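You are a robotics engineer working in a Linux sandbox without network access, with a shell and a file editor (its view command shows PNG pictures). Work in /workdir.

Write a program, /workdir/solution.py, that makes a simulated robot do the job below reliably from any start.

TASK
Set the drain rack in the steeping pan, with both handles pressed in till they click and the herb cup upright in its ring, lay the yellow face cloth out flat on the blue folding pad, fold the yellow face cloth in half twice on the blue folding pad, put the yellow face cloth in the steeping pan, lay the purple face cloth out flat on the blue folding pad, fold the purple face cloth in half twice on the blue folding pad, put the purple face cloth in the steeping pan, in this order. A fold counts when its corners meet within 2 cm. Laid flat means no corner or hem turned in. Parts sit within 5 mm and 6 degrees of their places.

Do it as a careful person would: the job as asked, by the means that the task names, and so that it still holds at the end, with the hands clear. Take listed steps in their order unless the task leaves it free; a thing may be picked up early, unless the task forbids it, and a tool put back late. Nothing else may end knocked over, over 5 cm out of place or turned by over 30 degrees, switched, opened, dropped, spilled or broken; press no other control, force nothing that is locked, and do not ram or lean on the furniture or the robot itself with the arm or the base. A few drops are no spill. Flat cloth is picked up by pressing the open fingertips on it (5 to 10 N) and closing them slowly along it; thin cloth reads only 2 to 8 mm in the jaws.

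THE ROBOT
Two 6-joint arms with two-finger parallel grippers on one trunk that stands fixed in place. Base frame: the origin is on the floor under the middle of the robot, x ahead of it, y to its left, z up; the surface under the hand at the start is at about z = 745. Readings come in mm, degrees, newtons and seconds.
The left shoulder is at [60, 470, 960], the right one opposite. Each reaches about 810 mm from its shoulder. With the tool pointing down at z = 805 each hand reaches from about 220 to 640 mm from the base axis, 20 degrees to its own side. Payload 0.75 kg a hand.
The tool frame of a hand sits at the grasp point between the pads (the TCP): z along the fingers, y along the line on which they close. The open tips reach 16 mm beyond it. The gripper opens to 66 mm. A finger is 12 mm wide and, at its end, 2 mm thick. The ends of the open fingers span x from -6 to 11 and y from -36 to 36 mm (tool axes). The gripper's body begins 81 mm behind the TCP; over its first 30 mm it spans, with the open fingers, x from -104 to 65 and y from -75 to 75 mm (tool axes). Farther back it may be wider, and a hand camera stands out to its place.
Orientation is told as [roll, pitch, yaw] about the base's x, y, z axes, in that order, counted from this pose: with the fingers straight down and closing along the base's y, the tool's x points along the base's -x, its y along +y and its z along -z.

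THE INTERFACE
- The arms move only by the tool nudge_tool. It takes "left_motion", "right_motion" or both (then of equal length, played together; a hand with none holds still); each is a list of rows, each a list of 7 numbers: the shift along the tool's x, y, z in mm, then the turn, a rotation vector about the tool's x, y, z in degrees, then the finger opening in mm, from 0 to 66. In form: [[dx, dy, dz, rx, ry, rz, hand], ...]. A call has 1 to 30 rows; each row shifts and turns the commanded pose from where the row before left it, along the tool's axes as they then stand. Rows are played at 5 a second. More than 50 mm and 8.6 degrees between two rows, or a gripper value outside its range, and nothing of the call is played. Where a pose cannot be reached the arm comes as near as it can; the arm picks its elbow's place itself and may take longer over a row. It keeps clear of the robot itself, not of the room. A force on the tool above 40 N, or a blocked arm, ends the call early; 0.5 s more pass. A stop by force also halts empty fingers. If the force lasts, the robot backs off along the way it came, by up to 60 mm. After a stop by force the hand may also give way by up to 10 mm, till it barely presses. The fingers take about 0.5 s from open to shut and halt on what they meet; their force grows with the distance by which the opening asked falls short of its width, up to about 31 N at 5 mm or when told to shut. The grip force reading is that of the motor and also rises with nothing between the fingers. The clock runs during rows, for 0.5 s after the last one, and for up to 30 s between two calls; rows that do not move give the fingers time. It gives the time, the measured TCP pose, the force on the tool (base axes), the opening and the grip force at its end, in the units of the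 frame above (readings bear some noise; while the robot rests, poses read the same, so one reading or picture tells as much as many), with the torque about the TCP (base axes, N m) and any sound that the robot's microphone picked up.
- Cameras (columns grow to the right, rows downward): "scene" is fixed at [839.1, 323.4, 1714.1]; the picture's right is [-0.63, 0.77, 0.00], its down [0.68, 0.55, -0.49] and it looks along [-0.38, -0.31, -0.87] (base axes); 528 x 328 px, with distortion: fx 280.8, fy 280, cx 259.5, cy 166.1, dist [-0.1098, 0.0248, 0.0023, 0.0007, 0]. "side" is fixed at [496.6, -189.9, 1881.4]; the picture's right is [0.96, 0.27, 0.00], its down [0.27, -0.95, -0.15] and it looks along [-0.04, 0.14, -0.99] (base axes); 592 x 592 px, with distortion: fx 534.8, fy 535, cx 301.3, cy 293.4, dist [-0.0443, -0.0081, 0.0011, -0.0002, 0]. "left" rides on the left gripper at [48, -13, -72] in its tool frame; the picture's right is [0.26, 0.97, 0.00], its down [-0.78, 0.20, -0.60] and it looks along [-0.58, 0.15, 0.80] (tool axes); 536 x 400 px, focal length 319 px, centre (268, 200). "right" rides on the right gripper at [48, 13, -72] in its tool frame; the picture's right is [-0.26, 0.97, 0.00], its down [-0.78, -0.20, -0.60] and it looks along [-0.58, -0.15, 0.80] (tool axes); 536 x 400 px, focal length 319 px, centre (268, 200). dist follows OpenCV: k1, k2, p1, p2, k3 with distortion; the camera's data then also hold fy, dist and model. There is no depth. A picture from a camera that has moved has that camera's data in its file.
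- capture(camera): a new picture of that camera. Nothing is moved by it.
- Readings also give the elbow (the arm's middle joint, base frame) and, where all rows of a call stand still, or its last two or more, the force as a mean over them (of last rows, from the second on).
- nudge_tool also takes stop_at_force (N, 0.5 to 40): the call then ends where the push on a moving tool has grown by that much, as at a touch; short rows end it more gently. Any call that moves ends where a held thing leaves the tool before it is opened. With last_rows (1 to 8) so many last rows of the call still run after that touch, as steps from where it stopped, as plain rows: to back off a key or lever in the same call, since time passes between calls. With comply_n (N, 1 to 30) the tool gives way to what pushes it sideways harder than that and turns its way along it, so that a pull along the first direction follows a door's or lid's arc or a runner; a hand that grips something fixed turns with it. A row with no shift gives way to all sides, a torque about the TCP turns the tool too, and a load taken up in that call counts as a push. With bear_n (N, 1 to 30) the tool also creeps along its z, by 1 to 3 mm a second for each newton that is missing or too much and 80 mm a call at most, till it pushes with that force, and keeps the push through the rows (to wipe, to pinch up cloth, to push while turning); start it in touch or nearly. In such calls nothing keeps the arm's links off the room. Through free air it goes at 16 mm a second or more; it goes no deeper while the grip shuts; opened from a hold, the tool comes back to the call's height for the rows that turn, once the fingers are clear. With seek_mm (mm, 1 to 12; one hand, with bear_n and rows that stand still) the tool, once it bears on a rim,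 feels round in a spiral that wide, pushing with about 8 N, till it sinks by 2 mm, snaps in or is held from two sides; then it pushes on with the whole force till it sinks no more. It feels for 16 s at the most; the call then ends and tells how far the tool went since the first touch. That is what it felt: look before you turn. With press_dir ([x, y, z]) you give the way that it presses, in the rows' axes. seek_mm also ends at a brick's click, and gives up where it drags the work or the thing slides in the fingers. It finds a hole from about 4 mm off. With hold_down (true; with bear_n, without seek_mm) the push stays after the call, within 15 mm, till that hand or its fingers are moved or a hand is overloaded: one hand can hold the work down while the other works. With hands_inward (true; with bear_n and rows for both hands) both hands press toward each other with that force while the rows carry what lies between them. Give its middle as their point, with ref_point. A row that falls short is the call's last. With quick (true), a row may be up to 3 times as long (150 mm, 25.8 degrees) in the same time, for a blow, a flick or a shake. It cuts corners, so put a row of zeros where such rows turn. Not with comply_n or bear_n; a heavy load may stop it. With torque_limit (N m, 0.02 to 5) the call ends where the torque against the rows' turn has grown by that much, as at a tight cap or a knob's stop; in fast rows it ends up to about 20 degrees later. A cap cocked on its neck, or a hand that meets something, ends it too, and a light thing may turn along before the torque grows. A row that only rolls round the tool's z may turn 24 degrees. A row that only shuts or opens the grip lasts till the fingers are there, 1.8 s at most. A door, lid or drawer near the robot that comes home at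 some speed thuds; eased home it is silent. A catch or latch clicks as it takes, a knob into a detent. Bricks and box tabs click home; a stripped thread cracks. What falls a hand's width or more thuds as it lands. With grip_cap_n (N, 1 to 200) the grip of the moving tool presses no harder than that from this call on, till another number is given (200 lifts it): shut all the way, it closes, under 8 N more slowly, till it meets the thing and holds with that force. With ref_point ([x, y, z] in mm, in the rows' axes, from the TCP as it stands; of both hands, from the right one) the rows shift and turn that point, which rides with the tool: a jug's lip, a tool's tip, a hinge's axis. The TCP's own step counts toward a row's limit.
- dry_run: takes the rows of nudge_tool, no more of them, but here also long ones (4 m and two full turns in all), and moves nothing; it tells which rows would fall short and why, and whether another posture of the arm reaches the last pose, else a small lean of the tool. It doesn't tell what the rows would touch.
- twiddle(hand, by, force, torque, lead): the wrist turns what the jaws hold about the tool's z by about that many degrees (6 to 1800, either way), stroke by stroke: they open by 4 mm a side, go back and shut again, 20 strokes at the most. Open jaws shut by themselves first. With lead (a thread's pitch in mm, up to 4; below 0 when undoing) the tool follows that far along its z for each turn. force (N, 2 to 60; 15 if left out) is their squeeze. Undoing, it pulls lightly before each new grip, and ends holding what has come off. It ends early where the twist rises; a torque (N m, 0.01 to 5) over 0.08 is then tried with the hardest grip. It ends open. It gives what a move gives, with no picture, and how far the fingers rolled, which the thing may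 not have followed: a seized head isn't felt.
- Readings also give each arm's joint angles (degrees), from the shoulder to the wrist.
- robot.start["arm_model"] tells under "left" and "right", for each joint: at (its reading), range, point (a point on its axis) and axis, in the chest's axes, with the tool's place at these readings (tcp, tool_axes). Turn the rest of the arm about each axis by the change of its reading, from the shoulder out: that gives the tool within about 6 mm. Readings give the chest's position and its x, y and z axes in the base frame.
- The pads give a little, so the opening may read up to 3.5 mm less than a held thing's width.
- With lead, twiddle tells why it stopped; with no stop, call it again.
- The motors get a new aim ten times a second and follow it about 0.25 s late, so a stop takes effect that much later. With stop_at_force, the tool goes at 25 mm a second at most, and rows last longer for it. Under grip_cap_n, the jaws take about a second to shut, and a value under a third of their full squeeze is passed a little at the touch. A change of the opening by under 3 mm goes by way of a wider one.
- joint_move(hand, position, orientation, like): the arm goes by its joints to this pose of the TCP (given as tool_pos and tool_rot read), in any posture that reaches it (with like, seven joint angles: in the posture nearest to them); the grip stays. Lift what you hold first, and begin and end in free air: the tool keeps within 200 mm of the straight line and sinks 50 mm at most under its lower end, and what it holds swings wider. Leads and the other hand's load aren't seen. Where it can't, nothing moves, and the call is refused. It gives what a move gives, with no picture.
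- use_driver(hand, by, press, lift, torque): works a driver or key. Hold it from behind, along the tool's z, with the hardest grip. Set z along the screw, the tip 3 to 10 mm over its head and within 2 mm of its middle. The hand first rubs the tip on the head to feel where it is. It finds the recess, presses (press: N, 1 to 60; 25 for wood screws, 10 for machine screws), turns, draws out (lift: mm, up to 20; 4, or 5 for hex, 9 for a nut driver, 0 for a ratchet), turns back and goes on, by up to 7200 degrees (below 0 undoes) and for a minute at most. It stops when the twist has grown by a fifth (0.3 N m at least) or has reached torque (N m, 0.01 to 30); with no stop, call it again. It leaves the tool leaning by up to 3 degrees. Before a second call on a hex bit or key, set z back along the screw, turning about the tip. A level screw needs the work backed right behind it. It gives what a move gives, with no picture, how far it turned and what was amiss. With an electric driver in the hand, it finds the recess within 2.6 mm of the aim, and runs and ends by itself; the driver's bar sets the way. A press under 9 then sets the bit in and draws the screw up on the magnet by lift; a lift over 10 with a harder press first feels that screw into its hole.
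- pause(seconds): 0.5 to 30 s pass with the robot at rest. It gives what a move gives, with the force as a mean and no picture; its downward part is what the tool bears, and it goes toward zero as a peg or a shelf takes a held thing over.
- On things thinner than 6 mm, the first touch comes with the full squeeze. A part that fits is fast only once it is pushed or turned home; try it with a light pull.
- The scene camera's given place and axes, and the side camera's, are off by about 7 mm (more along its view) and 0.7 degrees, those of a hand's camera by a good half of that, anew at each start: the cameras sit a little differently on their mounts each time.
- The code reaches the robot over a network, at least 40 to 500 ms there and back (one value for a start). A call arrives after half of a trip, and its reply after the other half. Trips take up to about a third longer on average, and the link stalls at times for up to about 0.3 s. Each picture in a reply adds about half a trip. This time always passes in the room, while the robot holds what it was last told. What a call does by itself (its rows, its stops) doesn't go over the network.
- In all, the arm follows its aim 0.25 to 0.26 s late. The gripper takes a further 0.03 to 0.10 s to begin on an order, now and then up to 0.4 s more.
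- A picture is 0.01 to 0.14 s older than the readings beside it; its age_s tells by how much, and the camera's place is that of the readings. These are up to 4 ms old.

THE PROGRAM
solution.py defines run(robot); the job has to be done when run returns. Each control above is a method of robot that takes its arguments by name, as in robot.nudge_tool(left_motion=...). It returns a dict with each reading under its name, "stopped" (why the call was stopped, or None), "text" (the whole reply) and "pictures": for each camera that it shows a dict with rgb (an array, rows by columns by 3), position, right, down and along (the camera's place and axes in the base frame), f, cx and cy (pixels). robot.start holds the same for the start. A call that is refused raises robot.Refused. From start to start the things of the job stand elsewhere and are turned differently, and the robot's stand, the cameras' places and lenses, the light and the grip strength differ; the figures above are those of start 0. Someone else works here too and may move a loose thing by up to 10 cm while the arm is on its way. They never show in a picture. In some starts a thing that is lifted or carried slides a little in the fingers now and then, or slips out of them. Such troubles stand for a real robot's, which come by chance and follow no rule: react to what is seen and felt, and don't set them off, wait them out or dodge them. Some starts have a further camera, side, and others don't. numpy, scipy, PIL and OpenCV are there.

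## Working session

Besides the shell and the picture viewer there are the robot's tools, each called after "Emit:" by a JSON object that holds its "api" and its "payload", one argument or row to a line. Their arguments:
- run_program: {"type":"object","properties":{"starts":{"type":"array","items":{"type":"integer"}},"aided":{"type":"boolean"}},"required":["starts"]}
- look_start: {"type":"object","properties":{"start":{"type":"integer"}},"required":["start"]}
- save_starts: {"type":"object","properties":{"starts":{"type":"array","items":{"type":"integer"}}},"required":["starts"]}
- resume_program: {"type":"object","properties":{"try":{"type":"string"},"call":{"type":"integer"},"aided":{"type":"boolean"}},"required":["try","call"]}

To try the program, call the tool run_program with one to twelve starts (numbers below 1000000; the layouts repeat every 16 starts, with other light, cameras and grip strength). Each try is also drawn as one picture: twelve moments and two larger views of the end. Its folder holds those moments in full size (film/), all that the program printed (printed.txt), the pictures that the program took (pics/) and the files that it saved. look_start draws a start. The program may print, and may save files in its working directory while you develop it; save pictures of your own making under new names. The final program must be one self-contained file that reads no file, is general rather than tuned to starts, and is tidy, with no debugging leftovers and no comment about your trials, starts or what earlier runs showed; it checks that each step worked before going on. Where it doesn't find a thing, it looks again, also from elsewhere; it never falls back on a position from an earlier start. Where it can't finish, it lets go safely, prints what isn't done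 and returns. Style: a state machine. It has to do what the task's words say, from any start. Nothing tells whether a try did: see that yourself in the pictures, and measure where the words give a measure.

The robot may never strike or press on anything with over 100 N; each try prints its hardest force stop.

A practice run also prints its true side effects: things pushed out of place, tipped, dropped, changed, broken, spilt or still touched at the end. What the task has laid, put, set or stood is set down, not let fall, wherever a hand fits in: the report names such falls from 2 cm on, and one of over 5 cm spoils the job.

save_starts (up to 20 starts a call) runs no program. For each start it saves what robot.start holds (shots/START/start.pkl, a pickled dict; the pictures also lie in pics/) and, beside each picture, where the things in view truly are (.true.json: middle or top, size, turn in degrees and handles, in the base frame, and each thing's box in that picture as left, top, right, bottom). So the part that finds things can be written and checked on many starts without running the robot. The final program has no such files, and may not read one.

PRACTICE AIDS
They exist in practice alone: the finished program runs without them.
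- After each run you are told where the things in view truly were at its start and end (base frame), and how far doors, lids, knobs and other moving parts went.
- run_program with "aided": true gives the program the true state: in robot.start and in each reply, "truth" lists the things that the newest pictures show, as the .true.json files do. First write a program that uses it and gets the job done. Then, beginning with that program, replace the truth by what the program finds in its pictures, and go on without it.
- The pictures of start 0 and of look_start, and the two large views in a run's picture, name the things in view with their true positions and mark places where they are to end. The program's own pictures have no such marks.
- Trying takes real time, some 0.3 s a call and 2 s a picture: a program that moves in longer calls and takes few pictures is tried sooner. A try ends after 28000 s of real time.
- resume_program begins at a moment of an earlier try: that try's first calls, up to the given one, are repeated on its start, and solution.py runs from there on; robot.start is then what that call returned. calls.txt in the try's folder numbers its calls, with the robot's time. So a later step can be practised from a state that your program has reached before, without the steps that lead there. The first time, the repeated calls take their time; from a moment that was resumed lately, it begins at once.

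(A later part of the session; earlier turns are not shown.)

```bash
cd /workdir && cat src/80_job.py src/60_assembly.py
```

```text
# ---------------------------------------------------------------- the job

class State(enum.Enum):
    """The name of the method that does a step, and how often it may be taken for the rack or for one cloth."""

    CALIBRATE = "calibrate", 4
    SURVEY = "survey", 12
    FIT_HANDLE = "fit_handle", 9
    SET_RACK = "set_rack", 6
    FIT_CUP = "fit_cup", 8
    FIND_PAD = "find_pad", 5
    LAY_OUT = "lay_out", 90
    FOLD_ONCE = "fold_once", 12
    EVEN_HEM = "even_hem", 70
    FOLD_TWICE = "fold_twice", 24
    CHECK_FOLD = "check_fold", 22
    STOW = "stow", 8
    CHECK_CLOTH = "check_cloth", 12
    CHECK_RACK = "check_rack", 2
    DONE = "done", 0


ASSEMBLING = (State.SURVEY, State.FIT_HANDLE, State.SET_RACK, State.FIT_CUP)
FINISHING = (State.CHECK_FOLD, State.STOW, State.CHECK_CLOTH, State.CHECK_RACK)
PATIENCE_S = 2400
AFTER_SETBACK = {State.FOLD_ONCE: State.LAY_OUT, State.FOLD_TWICE: State.EVEN_HEM, State.STOW: State.CHECK_FOLD}
ELSEWHERE = (vec(0, 0), vec(30, 45), vec(-25, -45), vec(50, -20))


class Job:
    """The state machine: each step checks the one before it, and names the next."""

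    def __init__(self, robot):
        self.body, self.refused = Body(robot), robot.Refused
        self.assembly, self.laundry, self.pad = None, None, None
        self.colours, self.visits, self.strokes = ["yellow", "purple"], collections.Counter(), 0

    def run(self):
        state = State.CALIBRATE
        while self.visits[state] < state.value[1] and (self.body.clock < PATIENCE_S or state in FINISHING):
            self.visits[state] += 1
            try:
                state = self.step(state)
            except self.refused as refusal:
                print(f"{state.name}: {refusal}")
        self.body.gather()
        for item in self.undone():
            print("Not done:", item)

    def step(self, state):
        try:
            return getattr(self, state.value[0])()
        except Setback as setback:
            print(f"{state.name}: {setback}")
            return self.recover(state)
        except Impasse as impasse:
            print(f"{state.name}: {impasse}")
            return State.DONE

    def recover(self, state):
        if state in ASSEMBLING:
            self.assembly.let_go()
            return State.SURVEY
        if self.laundry is not None:
            self.laundry.recover()
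        return AFTER_SETBACK.get(state, state)

    def undone(self):
        assembly = self.assembly
        parts = (("pressing in both handles", assembly and all(assembly.seated)), ("setting the rack in the pan", assembly and assembly.in_pan),
                 ("standing the herb cup in its ring", assembly and assembly.cup_in))
        return [name for name, done in parts if not done] + [f"folding the {colour} cloth and putting it in the pan" for colour in self.colours]

    def elsewhere(self, state):
        return level(ELSEWHERE[(self.visits[state] - 1) % len(ELSEWHERE)], 0)

    def pad_place(self):
        """The pad's middle as a fixed camera shows it, or else as the hands' cameras do."""
        for source in (*self.body.fixed, *self.body.hands):
            place = rough_pad(self.body.look(source))
            if place is not None:
                return place
        raise Setback("the folding pad was not seen")

    # ---- the rack

    def calibrate(self):
        """Learn where the hands truly are, from views of the rack's holes."""
        body, sights = self.body, []
        for hand in body.hands:
            body.reset(hand, parked(hand))
        rack = Pose(self.pad_place() + 2 * self.elsewhere(State.CALIBRATE), np.eye(3))
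        for hand in (body.right, body.left):
            seen, rack = gather_sights(body, hand, rack)
            body.go(hand, parked(hand), speed=200, spin=36)
            if len(seen) < 4:
                raise Setback("the rack was not seen from enough sides")
            sights += seen
        if not calibrate(body.hands, sights):
            raise Setback("the views of the rack do not agree")
        self.assembly = Assembly(body, sights[-1][1].pose @ sights[-1][2])
        for _, picture, _ in sights:
            self.assembly.see_rack(picture)
        return State.SURVEY

    def next_part(self):
        assembly = self.assembly
        if any(assembly.seated) and not assembly.in_pan:
            return State.SET_RACK
        if not all(assembly.seated):
            return State.FIT_HANDLE
        return State.FIND_PAD if assembly.cup_in else State.FIT_CUP

    def survey(self):
        self.assembly.survey(self.elsewhere(State.SURVEY)[:2])
        return self.next_part()

    def fit_handle(self):
        self.assembly.fit_handle()
        return self.next_part()

    def set_rack(self):
        self.assembly.set_rack()
        return self.next_part()

    def fit_cup(self):
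        self.assembly.fit_cup()
        return self.next_part()

    # ---- the cloths

    def find_pad(self):
        body = self.body
        body.gather()
        place = self.pad_place() + self.elsewhere(State.FIND_PAD)
        body.travel({hand: [hand.viewpoint(place, 520, 12)] for hand in body.hands}, speed=220, spin=38, opening=OPEN)
        self.pad = find_pad([body.look(hand) for hand in body.hands])
        if self.pad is None:
            raise Setback("the pad's outline did not show whole")
        return self.next_cloth()

    def next_cloth(self):
        if not self.colours:
            return State.CHECK_RACK
        rack, below = self.assembly.rack, 0 if self.laundry is None else 4 * LAYER
        shelf = Pose(level(rack.p, PAD_Z + PLATE_Z + below), rack.R)
        self.laundry = Laundry(self.body, self.pad, self.colours[0], shelf, self.assembly.posts())
        self.visits.clear()
        return State.LAY_OUT

    def start_over(self, why):
        print(f"The {self.laundry.colour} cloth is opened again: {why}")
        self.laundry.start_over()
        return State.LAY_OUT

    def lay_out(self):
        self.laundry.inspect()
        if self.laundry.laid_out():
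            return State.FOLD_ONCE
        self.laundry.work_open()
        return State.LAY_OUT

    def fold_once(self):
        self.laundry.fold_once()
        self.strokes = 0
        return State.EVEN_HEM

    def even_hem(self):
        self.laundry.inspect(350)
        gaps = self.laundry.first_gaps()
        if gaps is None or np.abs(gaps).max() > 45:
            return self.start_over("the first fold failed")
        errors = gaps - HEM_GAPS
        if np.all(np.abs(errors) < np.minimum(vec(4, 5) + self.strokes, 8)) and np.linalg.norm(gaps, axis=1).max() < 17.5:
            return State.FOLD_TWICE
        if self.strokes == 6:
            return self.start_over("the corners of the first fold do not meet")
        self.strokes += 1
        self.laundry.even_hem(errors)
        return State.EVEN_HEM

    def fold_twice(self):
        self.laundry.fold_twice()
        return State.CHECK_FOLD

    def check_fold(self):
        self.laundry.inspect(350)
        gap = self.laundry.second_gap()
        if gap > min(17.5 + 0.4 * self.visits[State.CHECK_FOLD], 19.5):
            return self.start_over("the corners of the second fold do not meet")
        print(f"The {self.laundry.colour} cloth is folded twice, with its corners within {gap:.0f} mm")
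        return State.STOW

    def stow(self):
        self.laundry.stow()
        return State.CHECK_CLOTH

    def check_cloth(self):
        self.laundry.inspect(400)
        if not self.laundry.lies_in_pan():
            return self.start_over("it does not lie folded in the pan")
        self.colours.pop(0)
        return self.next_cloth()

    def check_rack(self):
        self.body.gather()
        self.assembly.check()
        return State.DONE


def run(robot):
    Job(robot).run()


# ---------------------------------------------------------------- the rack, its handles and the cup

PIN_LENGTH, RING_DEPTH = 18.0, 12.0
SEATED_TOP = UP * (HANDLE_LENGTH - PIN_LENGTH)
KNOB_MIDDLE = UP * -9.0
CARRY_Z = 852.0
PECKS = np.array([(0, 0), (0, 0), (0, 2), (0, -2), (2.5, 0), (-2.5, 0), (2.5, 2.5), (-2.5, -2.5), (2.5, -2.5), (-2.5, 2.5),
                  (5, 0), (-5, 0)]) @ np.eye(2, 3)
DIP = ((9, 4, -5, -10, 52), (9, 4, -5, -10, 31), (9, 4, 2, -10, 30), (9, 2, 1.5, -8, 18), (9, 0, 0, 3, 12),
       (3, 0, 0, 2, 6), (0, 0, 0, 0, -3))
LOOKOUTS = ((330, 0), (340, -0.5), (400, -0.4), (390, 0.5), (450, -0.5))
SURVEY_POINTS = ((330, -500), (330, -330), (350, -170), (370, 0), (520, -200), (520, -500))


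class Setback(Exception):
    """A step did not work; the state machine looks again and retries."""


class Impasse(Exception):
    """A trouble that further tries will not mend."""


class Part:
    """What the hand needs to know of an upright round part."""

    def __init__(self, name, field, profiles, length, width, depth, press):
        self.name, self.field, self.profiles = name, field, profiles
        self.length, self.width, self.depth, self.press = length, width, depth, press

    def fit(self, pictures, top, reach):
        """The place of its top when it stands upright near a place, and how clearly it shows."""
        pose, score = fit_round([(picture, WORLD) for picture in pictures], self.field, self.profiles[:1],
                                Pose(top, np.eye(3)), (*reach, 0, 0))
        return pose.p, score

    def in_hand(self, pictures, held):
        """Its pose in the hand: the one given, unless the pictures show that it has slid or swung."""
        views = [(picture, picture.tool) for picture in pictures]
        same = fit_round(views, self.field, self.profiles, held, (1.5, 1, 1.5, 1.5, 2))[1]
        other, score = fit_round(views, self.field, self.profiles, held, (8, 1.5, 10, 2, 45))
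        return other if score > 1.15 * same + 0.02 else held


HANDLE = Part("handle", blackness, (KNOB, *SHANK), HANDLE_LENGTH, 28.0, PIN_LENGTH, 18.0)
HERB_CUP = Part("herb cup", greenness, (CUP,), CUP_HEIGHT, 36.0, RING_DEPTH, 2.0)


class Assembly:
    """Sets the rack in the pan and fits its parts, all with the right hand."""

    def __init__(self, body, rack):
        self.body, self.hand = body, body.right
        self.rack, self.pan, self.cup, self.knobs = rack, None, None, []
        self.seated, self.in_pan, self.cup_in = [False, False], False, False
        self.ring_votes, self.decoys, self.taken_at = [], [], None

    def accept_rack(self, picture, seen):
        self.rack = turned_like(seen, self.rack)
        self.ring_votes.append([ring_relief(picture, pose) for pose in (self.rack, self.rack @ HALF_TURN)])

    def see_rack(self, picture, trust=5.0):
        seen = locate_rack(picture, self.rack.p[2], self.rack, trust)
        if seen is not None:
            self.accept_rack(picture, seen)
        return seen is not None

    def rack_stays(self, picture):
        """False if the holes that a near picture shows are not where the rack was seen."""
        seen = locate_rack(picture, self.rack.p[2], self.rack, 1000)
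        return seen is None or racks_apart(seen, self.rack).min() < 5

    def find_rack(self, pictures):
        """Take pictures till one shows the rack where it was seen before, for a part of it alone can mislead."""
        known = [self.rack]
        for picture in pictures:
            seen = locate_rack(picture, self.rack.p[2], known[-1])
            if seen is None:
                continue
            if any(racks_apart(seen, pose).max() < 7 for pose in known):
                self.accept_rack(picture, seen)
                return picture
            known.append(seen)
        raise Setback("the rack was not found again")

    def ring(self):
        here, there = np.nanmedian(np.vstack([self.ring_votes, np.zeros(2)]), 0)
        return (self.rack if here > there else self.rack @ HALF_TURN).apply(RING)

    def seat_of(self, index):
        return self.rack.apply(SOCKETS[index] + SEATED_TOP)

    def cup_seat(self):
        return self.ring() + UP * (CUP_HEIGHT - RING_DEPTH)

    def sits_in_pan(self):
        return norm((self.rack.p - self.pan.p)[:2]) < 12 and self.rack.p[2] < PAD_Z + 4 and self.rack.R[2, 2] > 0.9994

    def posts(self, *but):
        """Everything that stands up from the bench, except at the places given."""
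        posts = [(*top, 14) for top in self.knobs + [self.seat_of(i) for i in (0, 1) if self.seated[i]]]
        posts += [(*self.rack.apply(socket), 11) for socket in SOCKETS]
        posts += [(*self.cup, 18)] if self.cup is not None else []
        posts = [post for post in posts if all(norm(post[:2] - place[:2]) > 15 for place in but)]
        return posts + [(*point, 5) for point in self.pan.apply(rectangle(RIM_INNER + 4, RIM_Z - PAD_Z, 8)[0])]

    def view(self, point, distance=340.0, lean=-10.0, twist=0.0):
        hand = self.hand
        if hand.pose.p[2] < 900:
            self.body.go(hand, hand.pose.shifted(UP * (910 - hand.pose.p[2])), ease=False)
        self.body.go(hand, hand.viewpoint(point, distance, lean, 0, twist), speed=200, spin=36)
        return self.body.look(hand)

    def views_of_rack(self, nearest=300.0):
        return (self.view(self.rack.p, nearest + more, -10, twist) for more, twist in ((0, 0), (80, 25), (80, -25), (140, 0)))

    def survey(self, shift=vec(0, 0)):
        """Look over the bench for the rack, the pan, the cup and the loose handles."""
        pictures = [self.view(vec(*(shift + point), 790)) for point in SURVEY_POINTS]
        self.find_rack(itertools.chain(sorted(pictures, key=lambda picture: norm(picture.tool.p - self.rack.p)), self.views_of_rack()))
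        pan, clearness = spot_pan(pictures)
        if clearness < 0.25:
            raise Setback("the pan was not seen")
        self.pan, self.in_pan = fit_pan(pictures, pan)[0], self.in_pan and self.rack.p[2] < PAD_Z + 15
        (cup, score), = spot_uprights(pictures, greenness, 18, 797, 1)
        self.cup = vec(*cup[:2], TABLE_Z + CUP_HEIGHT) if score > 0.35 else None
        self.knobs = [level(place, TABLE_Z + HANDLE_LENGTH + 2) for place, score in spot_uprights(pictures, blackness, 14, 805, 8)
                      if score > 0.5 and (np.abs(self.rack.inverse().apply(place)[:2]) > RACK_HALF).any()
                      and all(norm((place - decoy)[:2]) > 10 for decoy in self.decoys[-3:])]
        self.knobs = sorted(self.knobs, key=lambda top: top[0] < 272)[:self.seated.count(False)]

    def take(self, part, top, target):
        """Pick a part up for a place; gives its top's pose in the hand, and the azimuth for that place."""
        body, hand, opening = self.body, self.hand, part.width + 22
        posts = self.posts(top, target)
        pictures = [self.view(top, 210, -18)]
        rough, (top, score) = top, part.fit(pictures, top, (12, 12, 0))
        if score < 0.25:
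            self.decoys.append(rough)
            raise Setback(f"the {part.name} is no longer where it was seen")
        lean, take, put = plan_transfer(hand, top + KNOB_MIDDLE, target + KNOB_MIDDLE, opening, posts)
        R = tilted(take, lean)
        body.go(hand, gripping(top + UP * 60, R), gripping(top + UP * 28, R), opening=opening, speed=130)
        for stage in range(2):
            pictures.append(body.look(hand))
            top = part.fit(pictures, top, (3, 3, 3.5 - stage))[0]
            if part.fit(pictures[-1:], top, (1, 1, 0))[1] < 0.2:
                self.decoys.append(rough)
                raise Setback(f"the {part.name} was moved")
            if stage == 0:
                body.go(hand, gripping(top + KNOB_MIDDLE, R), speed=60)
                body.settle({hand: gripping(top + KNOB_MIDDLE, R)})
        body.grip([hand], 0, 1.0)
        if abs(hand.opening - part.width + 1.5) > 4:
            raise Setback(f"the {part.name} was missed")
        self.taken_at = hand.pose
        held = hand.pose.inverse() @ Pose(top, turn(UP * take))
        held.p[1] = 0
        return held, put

    def carry(self, part, *poses, **options):
        """Move with a part in the hand; a stop by force is tried once more, since a stretched arm reads its own friction."""
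        stopped = self.body.go(self.hand, *poses, **options)
        if stopped and self.hand.opening > part.width - 7 and "left the tool" not in stopped:
            ahead = int(np.argmin([norm(pose.p - self.hand.pose.p) for pose in poses]))
            stopped = self.body.go(self.hand, *poses[ahead:], **dict(options, speed=50, spin=14))
        if stopped or self.hand.opening < part.width - 7:
            raise Setback(f"the {part.name} slipped or met something")

    def let_go(self):
        """After a setback: put back what the hand still holds, open, and rise."""
        body, hand = self.body, self.hand
        if self.taken_at is not None:
            body.grip([hand], 0, 0.4)
            if hand.opening > 15:
                high = max(hand.pose.p[2], self.taken_at.p[2] + 85)
                body.go(hand, *[Pose(vec(*pose.p[:2], high), pose.R) for pose in (hand.pose, self.taken_at)], speed=100)
                body.go(hand, self.taken_at, speed=50, free=False)
        self.release(max(hand.opening, 28))

    def release(self, width):
        self.taken_at = None
        self.body.grip([self.hand], width + 20, 0.6)
        self.body.go(self.hand, self.hand.pose.shifted(UP * 60), speed=100)

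    def insert(self, part, held, azimuth, mouth):
        """Set the foot of the part in the hand into an opening of the rack."""
        body, hand = self.body, self.hand

        def over(height, aside=np.zeros(3)):
            upright = Pose(mouth() + UP * (part.length + height), turn(UP * azimuth))
            return upright.shifted(upright.R @ aside) @ held.inverse()

        def sunk():
            return over(0).p[2] - hand.pose.p[2]

        def lookouts():
            """Pictures of the rack; a wide part hides the middle of the view, so they are taken past its side."""
            for distance, beside in LOOKOUTS[part is HERB_CUP:]:
                sight = unit(unit(TIP_MIDDLE - hand.mount.p) + hand.mount.R @ vec(beside, -0.4 * abs(beside), 0))
                point = self.rack.p - over(0).R @ (hand.mount.p + distance * sight)
                point[2] = max(point[2], over(CARRY_Z - mouth()[2]).p[2])
                self.carry(part, Pose(level(hand.pose.p, point[2]), hand.pose.R), Pose(point, over(0).R), speed=130)
                yield body.look(hand)

        def approach():
            picture = self.find_rack(lookouts())
            self.carry(part, over(CARRY_Z - mouth()[2]), over(25), speed=110)
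            return [picture, body.look(hand)]

        def peck(aside):
            """Try one spot. A handle that was jammed may click as it is drawn back; the rack is then set down again."""
            body.heard = ""
            self.carry(part, over(8, aside), speed=60, spin=14)
            body.settle({hand: over(8, aside)})
            body.go(hand, over(-10, aside), speed=18, free=False, ease=False)
            if 1.8 < sunk() < 6:
                body.go(hand, *[over(-11, aside + vec(0, side, 0)) for side in (2, -2, 0)], speed=8, free=False, ease=False)
            if (sunk() >= 6 or "snap" in body.heard) and self.press_home(part, over(-part.depth, aside)):
                return True
            deepest = hand.pose
            self.carry(part, deepest.shifted(UP * 20), over(40), speed=60)
            if "snap" in body.heard:
                body.go(hand, deepest.shifted(UP * 20), deepest, speed=30, free=False)
            return "snap" in body.heard

        pictures = approach()
        if not self.rack_stays(pictures[-1]):
            pictures = approach()
        for count, aside in enumerate(PECKS, 1):
            held = part.in_hand(pictures, held)
            if peck(aside):
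                body.go(hand, hand.pose, free=False)
                return self.release(part.width)
            if count % 4 == 2:
                pictures = approach()
            else:
                pictures = [body.look(hand)]
                self.carry(part, over(18), speed=60)
                pictures.append(body.look(hand))
        raise Setback(f"the {part.name} did not go home in its hole")

    def press_home(self, part, home):
        """Push harder and harder, at last rocking it, till it clicks; the cup has no catch, and only has to reach the plate."""
        for lead in np.arange(min(part.press, 6), part.press + 1, 4):
            self.body.go(self.hand, home.shifted(-UP * lead), speed=25, free=False, ease=False)
            if "snap" in self.body.heard:
                return True
        if part is HERB_CUP:
            return self.hand.pose.p[2] < home.p[2] + 5
        rocking = [home.shifted(3 * heading(angle) - UP * part.press) for angle in range(0, 361, 90)]
        self.body.go(self.hand, *rocking, speed=15, free=False, ease=False)
        return "snap" in self.body.heard

    def fit_handle(self):
        if not self.knobs:
            raise Setback("no loose handle was seen")
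        index = min((i for i in (0, 1) if not self.seated[i]), key=lambda i: norm(self.seat_of(i) - self.hand.shoulder))
        self.knobs.sort(key=lambda top: norm(top - self.rack.p))
        self.seat_handle(index, *self.take(HANDLE, self.knobs.pop(0), self.seat_of(index)))

    def seat_handle(self, index, held, azimuth):
        self.insert(HANDLE, held, azimuth, lambda: self.rack.apply(SOCKETS[index]))
        self.seated[index] = True

    def fit_cup(self):
        if self.cup is None:
            raise Setback("the herb cup was not seen")
        self.insert(HERB_CUP, *self.take(HERB_CUP, self.cup, self.cup_seat()), self.ring)
        self.cup, self.cup_in = self.cup_seat(), self.cup_stands()
        if not self.cup_in:
            raise Setback("the herb cup does not stand in its ring")

    def cup_stands(self):
        pictures = [self.view(self.cup_seat(), 300, 0, twist) for twist in (20, -20)]
        (top, score), = spot_uprights(pictures, greenness, 18, self.cup_seat()[2] - 6, 1)
        return score > 0.35 and norm((top - self.cup_seat())[:2]) < 9

    def check(self):
        """See whether the cup and both handles still stand in their places."""
        self.cup_in = self.cup_stands()
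        pictures = [self.view(self.seat_of(index), 280, -10) for index in (0, 1)]
        self.seated = [HANDLE.fit([picture], self.seat_of(index), (8, 8, 0))[1] > 0.2 for index, picture in enumerate(pictures)]

    def plan_carry(self, index):
        """A grasp on a seated handle that closes along the rack, in the rack's frame, and the rack's pose in the pan."""
        hand, knob = self.hand, SOCKETS[index] + SEATED_TOP + KNOB_MIDDLE
        posts = self.posts(self.seat_of(index))
        plans = []
        for home in (self.pan, self.pan @ HALF_TURN):
            for azimuth in (0, 180):
                for skew in (-10, 0, 10):
                    for lean in range(-10, 56, 5):
                        grasp = gripping(knob, tilted(azimuth + skew, lean))
                        score = merit(hand, self.rack @ grasp, 48, posts, 10) + merit(hand, home @ grasp, 48, posts, 90)
                        plans.append((score - 0.25 * abs(lean - 20) - 0.5 * abs(skew), len(plans), grasp, home))
        return max(plans)[2:]

    def set_rack(self):
        """Carry the rack by one handle, and dip it into the pan far corner first."""
        body, hand, index = self.body, self.hand, self.seated.index(True)
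        views = [self.view(self.pan.apply(vec(0, along, 40)), 330, -20, twist) for along, twist in ((-50, 20), (50, -20))]
        self.pan, clearness = fit_pan(views, self.pan)
        if clearness < 0.2:
            raise Setback("the pan is no longer where it was seen")
        self.find_rack(itertools.chain([self.view((self.rack.p + self.seat_of(index)) / 2, 300, 0)], self.views_of_rack(340)))
        grasp, home = self.plan_carry(index)
        body.go(hand, (self.rack @ grasp).shifted(UP * 100), (self.rack @ grasp).shifted(UP * 30), opening=48)
        knob, score = HANDLE.fit([body.look(hand)], self.seat_of(index), (5, 5, 0))
        if score < 0.3:
            raise Setback("the rack was moved")
        self.rack = self.rack.shifted(knob - self.seat_of(index))
        body.go(hand, self.rack @ grasp, speed=60)
        body.settle({hand: self.rack @ grasp})
        body.grip([hand], 0, 1.0)
        self.taken_at, grasp = hand.pose, self.rack.inverse() @ hand.pose
        body.heard = ""
        self.carry(HANDLE, hand.pose.shifted(UP * 25), speed=30, ease=False)
        if "pop" not in body.heard:
            raised = Pose(level(self.rack.p, PAD_Z + 85), turn(UP * bearing(self.rack.R[:, 0])))
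            self.carry(HANDLE, raised @ grasp, home.shifted(UP * 85) @ grasp, speed=90, spin=22)
        if "pop" in body.heard:
            self.seated[index], azimuth = False, bearing(np.cross(self.taken_at.R[:, 1], UP))
            self.seat_handle(index, self.taken_at.inverse() @ Pose(self.seat_of(index), turn(UP * azimuth)), azimuth)
            raise Setback("the handle came out of the rack and was pressed in again")
        self.rack = hand.pose @ grasp.inverse()
        knob = self.seat_of(index)
        if self.see_rack(body.look(hand), trust=100) and norm(self.seat_of(index) - knob) < 9:
            self.rack = self.rack.shifted((knob - self.seat_of(index)) * (0.5, 0.5, 1))
            grasp = self.rack.inverse() @ hand.pose
        far, way = 1 - 2 * index, []
        corner = vec(RACK_HALF[0], far * RACK_HALF[1], 6)
        for pitch, roll, aside, ahead, height in DIP:
            R = turn([-far * pitch, 0, 0]) @ turn([0, roll, 0])
            way.append(home @ Pose(corner + vec(aside, far * ahead, height) - R @ corner, R) @ grasp)
        self.carry(HANDLE, way[0], speed=70, spin=14)
        self.carry(HANDLE, *way[1:], speed=30, spin=7, free=False, ease=False)
        self.rack = hand.pose @ grasp.inverse()
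        self.release(HANDLE.width)
        self.find_rack(self.views_of_rack())
        if not self.sits_in_pan():
            raise Setback("the rack does not sit in the pan")
        self.pan, self.in_pan = self.rack, True
```

```bash
cd /workdir && sed -n 1,200p tmp/f2.py | head -90; sed -n 265,425p src/75_cloth.py
```

```text
from dev import *
for f in sorted(glob.glob('/workdir/src/[2-9]*.py')): exec(open(f).read())
from fake import *
import time,dv
Swatch.find=lambda s,P,g,ax:g+3*ax[0]
for pad in((495,5),(445,55),(445,-95)):
    f,b,W=setup(pad); px,py=pad; my=py+np.clip(15-py,0,25); nx=np.clip(300,px-169,px-155); W.shelf=W.shelf.shifted(UP*10)
    def do(name,poly,fn,d=480):
        f.poly=poly; W.place=vec(*np.mean(poly,0),749); n=f.n
        try: f.stat={}; W.inspect(d); t1=f.t; k=f.n-n; r=fn()
        except Setback as e: print('SETBACK',e); r=None
        print(pad,name,k,len(W.patch.unseen),f'{f.t-t1:.0f}s',{k:(v[0],v[1]-n) for k,v in f.stat.items()},r if r is None else np.round(r).tolist())
    do('fold1',rect(nx+137,my,275,275,0),W.fold_once)
    do('gaps',rect(nx+69,my,137,275,0),lambda:W.first_gaps(),350)
    do('even',rect(nx+69,my,137,275,0),lambda:W.even_hem(vec(10,5,12,-4).reshape(2,2)),350)
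    do('fold2',rect(nx+69,my,137,275,0),W.fold_twice,350); y=W.corners[1][1]+70
    do('gap2',rect(nx+69,y,137,140,0),W.second_gap,350)
    c=W.corners.copy(),W.axes.copy()
    for ST_BESIDE,ST_FIRST in((23,105),(33,130)):
        W.corners,W.axes=c; do('stow',rect(nx+69,y,137,140,0),W.stow,350)
    do('pan',rect(px+50,py-335,137,140,0),W.lies_in_pan,400)
            raise Setback("the cloth slipped out of the fingers")

    def let_go(self, exits, width=58.0):
        """Open the hands and rise. An exit tells the level way to leave by, and which finger stays: 1 the rear one, -1 the front one."""
        steps, widths = {}, np.linspace(0, width, 5)[1:]
        for hand, (way, still) in exits.items():
            closing = hand.pose.R[:, 1] * np.sign(hand.pose.R[:, 1] @ way) * still
            poses = [hand.pose.shifted(closing * max(each - hand.opening, 0) / 2 + UP * 0.2 * step) for step, each in enumerate(widths)]
            poses += [poses[-1].shifted(way * share + UP * rise) for share, rise in ((0.33, 3), (0.67, 7), (1, 14), (1.1, 40), (1.1, 70), (1.1, 100))]
            commands = hand.commands([hand.within_reach(pose) for pose in poses], False)
            steps[hand] = list(zip(commands, [*widths, *[width] * 6]))
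        if self.body.play(steps):
            self.body.grip(exits, width, 0.4)
            self.body.travel({hand: [hand.pose.shifted(UP * 90)] for hand in exits}, speed=130, ease=False)

    def recover(self):
        """After a setback: lower whatever is still held, and let go."""
        held = {hand: level(hand.tips, PAD_Z + 25) for hand in self.body.hands if holds(hand)}
        ways = {hand: [holding(hand, point, bearing(point - hand.shoulder))] for hand, point in held.items() if hand.tips[2] > point[2] + 15}
        if ways:
            self.body.travel(ways, speed=120, free=False)
        low = {hand: STRAIGHT_UP for hand in self.body.hands if hand.tips[2] < PAD_Z + 120 or hand.asked < 20}
        if low:
            self.let_go(low)
        self.place = np.mean(list(held.values()), 0) if ways else self.place

    # ---- laying it out

    def hang(self):
        """Let the cloth hang from one corner and trail it out over the pad, away from the pan."""
        body, options = self.body, []
        for corner in self.patch.corners:
            far = norm(corner.point - self.patch.middle)
            for hand in body.hands:
                plans = self.pinches(hand, corner, lambda azimuth: 0.15 * abs(abs(wrap(azimuth + 90 - bearing(corner.outward), 180)) - 45))
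                if plans:
                    keen = 60 * corner.neatness + 0.3 * far - 0.2 * corner.angle - 0.3 * plans[0].cost + self.dice.uniform(0, 15 * self.misses)
                    if self.layered:
                        keen -= corner.point[0] + corner.point[1]
                    elif self.hung:
                        keen += 0.2 * norm(corner.point - self.dropped)
                    options.append((keen + 100 * hand.sign, len(options), plans[0]))
        if not options:
            raise Setback(f"the {self.colour} cloth is out of reach")
        plan = max(options)[2]
        hand, other = plan.hand, body.other(plan.hand)
        self.pinch(plan)
        azimuth = -hand.sign * (15, 85)[self.hangs % 2]
        top = vec(self.pad.p[0] - 40, hand.sign * 20, PAD_Z + 420)
        self.hangs += 1
        self.carry({hand: [hand.pose.shifted(UP * 80), holding(hand, level(hand.tips, PAD_Z + 330), azimuth, 35), holding(hand, top, azimuth, 45)]},
                   speed=220, spin=38)
        body.go(other, other.viewpoint(top - UP * 250, 480, 38), speed=220, spin=38, opening=OPEN)
        self.hung = float(np.clip(hanging_length(body.look(other), self.colour, hand.tips), 120, 390))
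        start = vec(top[0], self.pad.p[1] - 95, PAD_Z + self.hung + 20)
        end = vec(top[0], start[1] + self.hung + 70 if hand is body.left else 130, PAD_Z + 14)
        body.go(other, parked(other), speed=220, spin=38)
        self.carry({hand: [holding(hand, start, azimuth, 30), holding(hand, end + (0, -30, 12), azimuth, 20), holding(hand, end, azimuth, 20)]},
                   speed=150)
        self.let_go({hand: self.exit_for(plan, azimuth, vec(0, 1, 0))})
        self.place, self.dropped = end - (0, self.hung / 2, 0), end

    @staticmethod
    def exit_for(plan, azimuth, way):
        """A long tab that points backward, when the hand draws the cloth along a way, is stroked out."""
        backward = turn(UP * (azimuth - plan.azimuth)) @ plan.inward @ way > 0.7
        return (28 * way, 1) if backward and not plan.over_hem else STRAIGHT_UP

    def choose_pair(self):
        """The two pinches that are most likely to be at the ends of one hem."""
        patch, options = self.patch, []
        for left, right in itertools.permutations(patch.corners, 2):
            length, slant = norm(left.point - right.point), abs(wrap(bearing(left.point - right.point) - 90))
            if 0.72 * SIDE < length < 1.2 * SIDE and slant < 105:
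                score = left.neatness + right.neatness + math.exp(-((length - SIDE) / 35) ** 2) + math.exp(-(patch.stray(left, right) / 30) ** 2)
                farther = np.cross(left.point - right.point, patch.middle - left.point)[2] > 0
                score += 0.4 * (farther != self.layered) + slant / (120 if self.idle == 2 and patch.area > 0.8 * SIDE ** 2 else -160)
                options.append((score + self.dice.uniform(0, 0.4 * self.misses), len(options), left, right))
        for score, _, left, right in sorted(options, reverse=True)[:5]:
            pair = self.pinch_pair(left, right) if score > 0.7 else None
            if pair:
                return pair
        return None

    def spread(self, pair):
        """Lift the cloth by two corners, and draw it onto the pad from the far side."""
        line = pair[0].corner.point - pair[1].corner.point
        width = (pair[0].anchor - pair[1].anchor) @ unit(line) + np.clip(SIDE - norm(line), 0, 20) + 2
        middle = self.pad.p[1] + np.clip(15 - self.pad.p[1], 0 if self.patch.area > 0.7 * SIDE ** 2 else 20, 25)
        hem = np.clip(300, self.pad.p[0] - PAD_HALF[0] + 16, self.pad.p[0] - PAD_HALF[0] + 30)
        drop = SIDE - np.mean([plan.tab for plan in pair])
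        self.pinch(*pair)
        self.hung = 0.0
        lifts, draws, exits = {}, {}, {}
        for plan in pair:
            hand, azimuth = plan.hand, -plan.hand.sign * 90
            exits[hand] = self.exit_for(plan, azimuth, vec(-1, 0, 0))
            end = vec(hem + np.clip(plan.tab, FLAP, 40), middle + hand.sign * width / 2, PAD_Z + 13)
            lifts[hand] = [hand.pose.shifted(UP * 50), holding(hand, vec(440, end[1], PAD_Z + drop + 70), azimuth, 35),
                           holding(hand, vec(hem + SIDE + 55, end[1], PAD_Z + drop + 25), azimuth, 35)]
            draws[hand] = [holding(hand, end + step, azimuth, 20) for step in ((30, 0, 16), (0, 0, 0))]
        self.carry(lifts, speed=190, spin=36)
        self.carry(draws, speed=130)
        self.let_go(exits)
        self.place = vec(hem + SIDE / 2, middle, PAD_Z)

    def on_pad(self):
        return np.all(np.abs(self.pad.inverse().apply(self.patch.rim)[:, :2]) < PAD_HALF + 3)

    def laid_out(self):
        """True if the cloth lies flat on the pad, and square enough to the robot for folding."""
        if not (self.patch.lies_flat() and self.on_pad()):
            return False
        _, far_right, far_left, _ = self.patch.quad()
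        return abs(wrap(bearing(far_left.point - far_right.point) - 90)) < 12

    def start_over(self):
        """Have the folds undone, by taking up the uppermost layer alone."""
        self.layered, self.best, self.idle, self.rejects = True, 0.0, 0, 0

    def work_open(self):
        """One more move toward a flat cloth: a spread while spreads make headway, else a hang."""
        share = self.patch.area / SIDE ** 2
        if not self.misses:
            self.idle = 0 if share > self.best + (0.04 if share < 0.8 else 0.01) else self.idle + 1
            self.best = max(self.best, share)
        ready = self.hung > 1.08 * SIDE or (share > 0.44 and self.idle < 3 + 2 * (share > 0.8) and (self.hangs or self.layered or share > 0.6))
        pair = self.choose_pair() if ready and self.misses < 4 else None
        if pair:
            self.spread(pair)
        else:
            self.best = 0.0
            self.hang()

    # ---- folding it

    def set_down(self, ways, exits):
        self.carry(ways, speed=90, spin=30, free=False)
        self.body.settle({hand: way[-1] for hand, way in ways.items()}, 1.5, 2)
        self.let_go(exits)

    def hem_pinch(self, hand, corner, along, inward):
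        """A pinch over a straight hem beside its corner, as square to the hem as reach allows."""
        plans = []
        for skew, roll in itertools.product(range(0, 41, 5), (12.0, 5.0)):
            way = math.cos(math.radians(skew)) * inward + math.sin(math.radians(skew)) * along
            gap, span = 6 + 0.1 * skew, 44 + 0.45 * skew
            plan = Pinch(hand, level(corner, PAD_Z) + (16 - 0.2 * skew) * along - gap * way, way, span, roll * 44 / span, 5.5)
            plan.cost += 0.6 * skew - 2 * roll
            plans.append(plan)
        best = min(filter(self.allows, plans), key=lambda plan: plan.cost, default=None)
        if best is None:
            raise Setback("the far corners are out of reach")
        return best

    def from_above(self, corners):
        """Pictures taken steeply down on near corners, each given with the ways inward from it."""
        R = tilted(0, -13)
        self.body.travel({hand: [Pose(corner + vec(-35, 18) @ axes + UP * 200 - R @ hand.mount.p, R)]
                          for hand, (corner, axes) in corners.items()}, speed=220, spin=38, opening=OPEN)
        return {hand: self.body.look(hand) for hand in corners}
```

```bash
cd /workdir && cat src/25_body.py; diff -r src_037 src | head -150
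```

```text
# ---------------------------------------------------------------- moving

OPEN = 66.0
FINGER_TIP = vec(7.7, 33.4, 17.0)
TIP_MIDDLE = vec(3.5, 0.0, 16.5)
FRICTION = vec(0.18, 1.15, 0.62, 0.2, 0.33, 0.28)
LONGEST = 582.0


class Hand:
    """One arm: what it reads, what it was told, and where it truly is."""

    def __init__(self, side, start):
        self.side = side
        self.sign = 1 if side == "left" else -1
        self.shoulder = vec(*start["arm_model"][side]["point"][1]) + start["chest position"]
        self.errors = np.zeros(len(ERROR_SPREAD))
        self.friction = FRICTION.copy()
        self.droop = vec(0, -0.25, -0.1, 0, 0.05, 0)
        self.way, self.posture = np.zeros(6), list(start[side + "_joint angles"])
        self.take(start)
        self.command = self.reading
        self.mount = self.reading.inverse() @ Picture(start["pictures"][side]).pose
        self.asked = min(self.opening, OPEN)
        self.goal = self.pose

    def take(self, reply):
        angles = Rotation.from_euler("xyz", reply[self.side + "_tool_rot"], degrees=True)
        self.reading = Pose(reply[self.side + "_tool_pos"], angles.as_matrix() @ FINGERS_DOWN)
        self.opening = float(reply[self.side + "_opening"])
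        self.force = vec(*reply.get(self.side + "_mean force", reply[self.side + "_ft_force"]))

    @property
    def pose(self):
        return true_tool(self.shoulder, self.reading, self.errors)

    def reading_for(self, pose):
        reading = pose
        for _ in range(4):
            found = true_tool(self.shoulder, reading, self.errors)
            reading = Pose(reading.p + pose.p - found.p, pose.R @ found.R.T @ reading.R)
        return reading

    def stretch(self, pose):
        """How far the wrist would be from the shoulder."""
        return norm(pose.p - HAND_LENGTH * pose.R[:, 2] - self.shoulder)

    def margin(self, pose):
        """How far a pose lies inside what the arm does with ease, in mm or degrees; below zero it lies outside."""
        points, axes = arm_frames(self.shoulder, pose)
        bend = angle_about(axes[4], axes[3], axes[5])
        return min(LONGEST - self.stretch(pose), norm((points[3] - self.shoulder)[:2]) - 150, bend - 20, 118 - bend,
                   120 - abs(angle_about(axes[3], axes[1], axes[4])), 160 - abs(angle_about(axes[5], axes[4], pose.R[:, 1])))

    def balls(self, pose=None):
        """Rows of centre and radius that together enclose the arm."""
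        pose = pose or self.pose
        shoulder, _, elbow, wrist = arm_frames(self.shoulder, pose)[0][:4]
        links = np.vstack([np.linspace(shoulder, elbow, 8), np.linspace(elbow, wrist, 8), np.linspace(wrist, pose.p, 7)[:4]])
        half = self.opening / 2
        gripper = np.array([(2, side * (half + flare), z, radius) for side in (-1, 1)
                            for flare, z, radius in ((1, 11, 9), (7, 0, 12), (12, -15, 17), (17, -35, 24), (10, -65, 36))]
                           + [(48, 0, -72, 36), (-70, 0, -96, 42), (0, 45, -96, 42), (0, -45, -96, 42)])
        return np.vstack([np.column_stack([links, np.full(len(links), 52.0)]),
                          np.column_stack([pose.apply(gripper[:, :3]), gripper[:, 3]])])

    @property
    def tips(self):
        return self.pose.apply(TIP_MIDDLE)

    def within_reach(self, pose):
        """The pose, drawn level toward the shoulder as far as the arm is too short for it."""
        wrist = pose.p - HAND_LENGTH * pose.R[:, 2] - self.shoulder
        excess = norm(wrist[:2]) - math.sqrt(max((LONGEST + 3) ** 2 - wrist[2] ** 2, 0))
        return pose.shifted(-max(excess, 0) * unit(wrist * (1, 1, 0)))

    def between(self, a, b, count):
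        """Poses from one to another; the tool swings about the upright the way that its wrist can go."""
        facings = [bearing(np.cross(pose.R[:, 1], UP)) for pose in (a, b)]
        outward = [bearing(pose.p - self.shoulder) for pose in (a, b)]
        swing = wrap(facings[1] - outward[1]) - wrap(facings[0] - outward[0]) + wrap(outward[1] - outward[0])
        unswung = Pose(b.p, turn(-UP * swing) @ b.R)
        poses = [(a.toward(unswung, share), share) for share in np.linspace(0, 1, count + 1)[1:]]
        return [Pose(pose.p, turn(UP * swing * share) @ pose.R) for pose, share in poses]

    def row_to(self, command, opening):
        step = self.command.inverse() @ command
        shift, spin = step.p, rotvec(step.R)
        shift, spin = shift * min(1, 49.5 / max(norm(shift), 1)), spin * min(1, 8.5 / max(norm(spin), 1))
        self.command = self.command @ Pose(shift, turn(spin))
        self.asked = float(np.clip(opening, 0, OPEN))
        return [*map(float, shift), *map(float, spin), self.asked]

    def commands(self, poses, ease):
        """Commands that lead each joint by its friction, and at last let it rest where it is wanted."""
        result, before = [], self.reading
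        for pose in poses:
            wanted = self.reading_for(pose)
            steps = joint_steps(self.shoulder, before, wanted)
            if np.abs(steps).max() > 0.02 or not result:
                self.way = np.clip(steps / 0.08, -1, 1)
            result.append(swung(self.shoulder, wanted, self.droop + self.friction * self.way))
            before = wanted
        self.goal = poses[-1]
        return result + ([result[-1], swung(self.shoulder, before, self.droop)] if ease else [])

    def learn(self):
        """After a free move, correct each joint's lead by what it fell short."""
        short = np.clip(joint_steps(self.shoulder, self.reading, self.reading_for(self.goal)), -1, 1)
        self.droop = np.clip(self.droop + 0.4 * short, -2.5, 2.5)
        self.friction = np.clip(self.friction + 0.3 * short * self.way, 0.3 * FRICTION, 2 * FRICTION)

    def aim(self, point, lean, toward=0.0, twist=0.0):
        """Tool axes at a point: leant away from the shoulder, that lean swung by toward, the tool turned by twist."""
        outward = bearing(point - self.shoulder)
        return turn(heading(outward + toward + 90) * -lean) @ turn(UP * (outward + twist)) @ FINGERS_DOWN

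    def viewpoint(self, point, distance, lean=0.0, toward=0.0, twist=0.0):
        """A pose from which the camera sees a point between the fingertips, leant more if the arm is too short."""
        sight = unit(TIP_MIDDLE - self.mount.p)
        while True:
            R = self.aim(point, lean, toward, twist)
            pose = Pose(point - R @ (self.mount.p + sight * distance), R)
            if self.stretch(pose) < LONGEST - 10 or lean > 60:
                return pose
            lean, toward = lean + 2, toward * 0.95


class Body:
    """Both arms and the cameras."""

    def __init__(self, robot):
        self.robot = robot
        self.left, self.right = Hand("left", robot.start), Hand("right", robot.start)
        self.hands = (self.left, self.right)
        self.fixed = [name for name in ("scene", "side") if name in robot.start["pictures"]]
        self.heard, self.adrift, self.clock = "", False, 0.0

    def gap(self, poses):
        """The room left between the arms when they take these poses."""
        a, b = (hand.balls(poses.get(hand)) for hand in self.hands)
        return float((np.linalg.norm(a[:, None, :3] - b[:, :3], axis=2) - a[:, 3:] - b[:, 3]).min())

    def other(self, hand):
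        return self.right if hand is self.left else self.left

    def play(self, steps, **options):
        """Take each hand named through steps of a command and an opening; tells why they were stopped, if they were."""
        while any(steps.values()):
            told = {hand: [(hand.row_to(*step), hand.command) for step in part[:30]] for hand, part in steps.items()}
            reply = self.robot.nudge_tool(**{hand.side + "_motion": [row for row, _ in part] for hand, part in told.items()}, **options)
            self.heard, self.clock = self.heard + reply["text"], reply["clock"]
            for hand in self.hands:
                hand.take(reply)
            short = dict(re.findall(r"(\w+) hand out of reach[^:]*: row (\d+)", reply["text"]))
            self.adrift |= bool(short or reply["stopped"])
            if reply["stopped"]:
                for hand in steps:
                    hand.command, hand.goal = hand.reading, hand.pose
                return reply["stopped"]
            played = max(map(int, short.values()), default=30)
            for hand in steps:
                row, hand.command = told[hand][:played][-1]
                hand.asked = row[-1]
                if hand.side in short:
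                    hand.command = swung(hand.shoulder, hand.reading, hand.droop + 0.5 * hand.friction * hand.way)
            steps = {hand: part[played:] for hand, part in steps.items()}
        return None

    def travel(self, ways, speed=170.0, spin=30.0, opening=None, ease=True, free=True, **options):
        """Lead each hand through its poses; the hands keep in step."""
        starts = {hand: hand.pose for hand in ways}
        tracks = {hand: [] for hand in ways}
        for leg in range(max(map(len, ways.values()))):
            ends = {hand: way[min(leg, len(way) - 1)] for hand, way in ways.items()}
            seconds = 0.2
            for hand in ways:
                first = hand.between(starts[hand], ends[hand], 4)[0]
                seconds = max(seconds, 4 * norm(first.p - starts[hand].p) / speed,
                              4 * norm(rotvec(first.R @ starts[hand].R.T)) / spin)
            for hand in ways:
                tracks[hand] += map(hand.within_reach, hand.between(starts[hand], ends[hand], math.ceil(5 * seconds)))
            starts = ends
        stopped = self.play({hand: [(command, hand.asked if opening is None else opening) for command in hand.commands(track, ease)]
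                             for hand, track in tracks.items()}, **options)
        if ease and free and not stopped:
            for hand in ways:
                hand.learn()
        return stopped

    def go(self, hand, *poses, **options):
        return self.travel({hand: poses}, **options)

    def settle(self, goals, within=1.0, tries=3):
        """Repeat the last bit of a free move until the hands are where they should be."""
        for _ in range(tries):
            off = {hand: [pose] for hand, pose in goals.items() if norm((hand.pose.p - pose.p) * (1, 1, 0.3)) > within}
            if not off:
                break
            self.travel(off)

    def reset(self, hand, pose):
        """Go to a pose in free air by the joints, which also tells the command exactly."""
        command = hand.reading_for(pose)
        angles = Rotation.from_matrix(command.R @ FINGERS_DOWN).as_euler("xyz", degrees=True)
        reply = self.robot.joint_move(hand=hand.side, position=command.p.tolist(), orientation=angles.tolist(), like=hand.posture)
        for each in self.hands:
            each.take(reply)
        hand.command, hand.goal = (hand.reading, hand.pose) if reply["stopped"] else (command, pose)

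    def gather(self):
        """Park both hands. This also sets their commands right, which are known only roughly after a stop."""
        self.travel({hand: [hand.pose.shifted(UP * max(900 - hand.pose.p[2], 0)), parked(hand)] for hand in self.hands},
                    speed=210, spin=37, opening=OPEN)
        self.adrift = False
        for hand in self.hands:
            self.reset(hand, parked(hand))

    def grip(self, hands, opening, seconds=0.2, **options):
        count = max(1, round(5 * seconds))
        return self.play({hand: [(hand.command, width) for width in np.linspace(hand.asked, opening, count + 1)[1:]]
                          for hand in hands}, **options)

    def look(self, source):
        """A new picture from a hand or a fixed camera, placed in the true frame."""
        if isinstance(source, str):
            picture = Picture(self.robot.capture(camera=source)["pictures"][source])
            picture.tool = None
        else:
            picture = Picture(self.robot.capture(camera=source.side)["pictures"][source.side])
            source.reading = picture.reading = picture.pose @ source.mount.inverse()
            picture.tool, picture.opening = source.pose, source.opening
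            picture.pose = picture.tool @ true_mount(source.mount, source.errors)
        picture.balls = np.vstack([hand.balls() for hand in self.hands if hand is not source])
        return picture
diff -r src_037/60_assembly.py src/60_assembly.py
125c125
<         self.pan = fit_pan(pictures, pan)[0]
---
>         self.pan, self.in_pan = fit_pan(pictures, pan)[0], self.in_pan and self.rack.p[2] < PAD_Z + 15
212,216c212,213
<         pictures = approach()
<         if not self.rack_stays(pictures[-1]):
<             pictures = approach()
<         for count, aside in enumerate(PECKS, 1):
<             held = part.in_hand(pictures, held)
---
>         def peck(aside):
>             """Try one spot. A handle that was jammed may click as it is drawn back; the rack is then set down again."""
223c220,233
<             if sunk() >= 6 and self.press_home(part, over(-part.depth, aside)):
---
>             if (sunk() >= 6 or "snap" in body.heard) and self.press_home(part, over(-part.depth, aside)):
>                 return True
>             deepest = hand.pose
>             self.carry(part, deepest.shifted(UP * 20), over(40), speed=60)
>             if "snap" in body.heard:
>                 body.go(hand, deepest.shifted(UP * 20), deepest, speed=30, free=False)
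>             return "snap" in body.heard
> 
>         pictures = approach()
>         if not self.rack_stays(pictures[-1]):
>             pictures = approach()
>         for count, aside in enumerate(PECKS, 1):
>             held = part.in_hand(pictures, held)
>             if peck(aside):
226d235
<             self.carry(part, hand.pose.shifted(UP * 20), over(40), speed=60)
236c245
<         """Push harder and harder till it clicks; the cup has no catch, and only has to reach the plate."""
---
>         """Push harder and harder, at last rocking it, till it clicks; the cup has no catch, and only has to reach the plate."""
241c250,254
<         return part is HERB_CUP and self.hand.pose.p[2] < home.p[2] + 5
---
>         if part is HERB_CUP:
>             return self.hand.pose.p[2] < home.p[2] + 5
>         rocking = [home.shifted(3 * heading(angle) - UP * part.press) for angle in range(0, 361, 90)]
>         self.body.go(self.hand, *rocking, speed=15, free=False, ease=False)
>         return "snap" in self.body.heard
diff -r src_037/72_weave.py src/72_weave.py
73,74c73,74
<         self.score, corner = max(matches, key=lambda match: match[0])
<         return corner if self.score > 0.33 else None
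---
>         score, corner = max(matches, key=lambda match: match[0])
>         return corner if score > 0.33 else None
diff -r src_037/75_cloth.py src/75_cloth.py
12,13c12,13
< # What the jaws read on the two hems of a strip's end, on both layers doubled, and on more than that.
< HEMS_ONLY, DOUBLED, BUNCHED = 3.2, 5.1, 8.2
---
> # The least that the jaws read on two hems, on two layers doubled, on four hems, and on a bunch.
> TWO_HEMS, DOUBLED, FOUR_HEMS, BUNCHED = 3.2, 5.1, 7.5, 8.2
110c110,111
<         self.dropped, self.rejects, self.snags, self.bite = pad.p, 0, 0, 3.0
---
>         self.dropped, self.shut_at, self.rejects, self.snags = pad.p, {}, 0, 0
>         self.corners, self.axes, self.hem_length, self.swatches, self.beside_fold = None, None, SIDE, {}, None
221c222
<         """Press the open fingertips down, shut them slowly, and lift a little."""
---
>         """Press the open fingertips down, shut them slowly, and lift a little. A bunch of cloth needs a firmer grip than a hem."""
254,258c255
< 
<     def take_corners(self, *plans):
<         """Pinch at corners; a bunch of cloth needs a firmer grip than a hem."""
<         self.pinch(*plans)
<         bunched = [plan.hand for plan in plans if plan.hand.opening > BUNCHED]
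---
>         bunched = [hand for hand in aims if hand.opening > BUNCHED and grip < FIRM_GRIP]
260c257
<             self.body.grip(bunched, 0, 0.8, grip_cap_n=FIRM_GRIP)
---
>             body.grip(bunched, 0, 0.8, grip_cap_n=FIRM_GRIP)
314c311
<         self.take_corners(plan)
---
>         self.pinch(plan)
359c356
<         self.take_corners(*pair)
---
>         self.pinch(*pair)
386c383
<         self.layered, self.best, self.idle = True, 0.0, 0
---
>         self.layered, self.best, self.idle, self.rejects = True, 0.0, 0, 0
529a527,532
>     def check_grip(self, hand, least, most):
>         """Take a pinch back unless the jaws read between two widths."""
>         self.rejects = 0 if least < hand.opening < most else self.rejects + 1
>         if self.rejects:
>             raise Setback("the pinch did not take the layers well")
> 
531c534
<         """Pinch both layers in the middle of the strip's left end. Taken doubled, they keep their offset; by the hems alone, less of it."""
---
>         """Pinch both layers in the middle of the strip's left end; taken doubled, they best keep their offset."""
534c537
<         plan = Pinch(hand, point - 4 * inward, inward, OPEN, 24.0, 5 + min(0.7 * self.bite, 2.5), self.bite, leans=[3])
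---
>         plan = Pinch(hand, point - 4 * inward, inward, OPEN, 24.0, 6.5, 2.5 + self.rejects % 2, leans=[3])
536,540c539
<         if not (DOUBLED if self.rejects < 3 else HEMS_ONLY) < hand.opening < BUNCHED:
<             self.rejects += 1
<             self.bite = float(np.clip(self.bite + (2 if hand.opening < BUNCHED else -3), 0, 7))
<             raise Setback("the pinch did not take the two layers well")
<         self.rejects = 0
---
>         self.check_grip(hand, TWO_HEMS if self.rejects else DOUBLED, BUNCHED if self.rejects < 2 else 2 * BUNCHED)
568c567,568
<         drawn, (flap, overhang) = self.shut_at[hand] + draw, (42, 12) if hand.opening > DOUBLED else (18, 17)
---
>         flap, overhang, back = (42, 11.5, 2.5) if hand.opening > DOUBLED else (22, 15.5, 5.5)
>         drawn = self.shut_at[hand] + draw
579c579
<         end = level(aim + away * (away @ (start - corners[3]) - 2) + leftward * (flap + short), PAD_Z + 32)
---
>         end = level(aim + away * (away @ (start - corners[3]) - back) + leftward * (flap + short), PAD_Z + 32)
611c611
<         corners[2] += corners[3] - before
---
>         corners[2] += (axes @ (corners[3] - before) * (0.5, 1)) @ axes
633,634c633,635
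<         advance = np.clip((self.corners[0] - point) @ inward + 3, 0, 14)
<         plan = Pinch(hand, point - 5 * inward, inward, OPEN, 20.0, 3.5, advance)
---
>         more = min(self.rejects, 2)
>         advance = np.clip((self.corners[0] - point) @ inward + 3, 2, 14) + 2.5 * more
>         plan = Pinch(hand, point - 5 * inward, inward, OPEN, 20.0, 3.5 + 1.2 * more, advance)
635a637
>         self.check_grip(hand, FOUR_HEMS - 0.5 * self.rejects, OPEN)
diff -r src_037/80_job.py src/80_job.py
17c17
<     FOLD_TWICE = "fold_twice", 30
---
>     FOLD_TWICE = "fold_twice", 24
27c27
< PATIENCE = 2700
---
> PATIENCE_S = 2400
42c42
<         while self.visits[state] < state.value[1] and (self.body.clock < PATIENCE or state in FINISHING):
---
>         while self.visits[state] < state.value[1] and (self.body.clock < PATIENCE_S or state in FINISHING):
```

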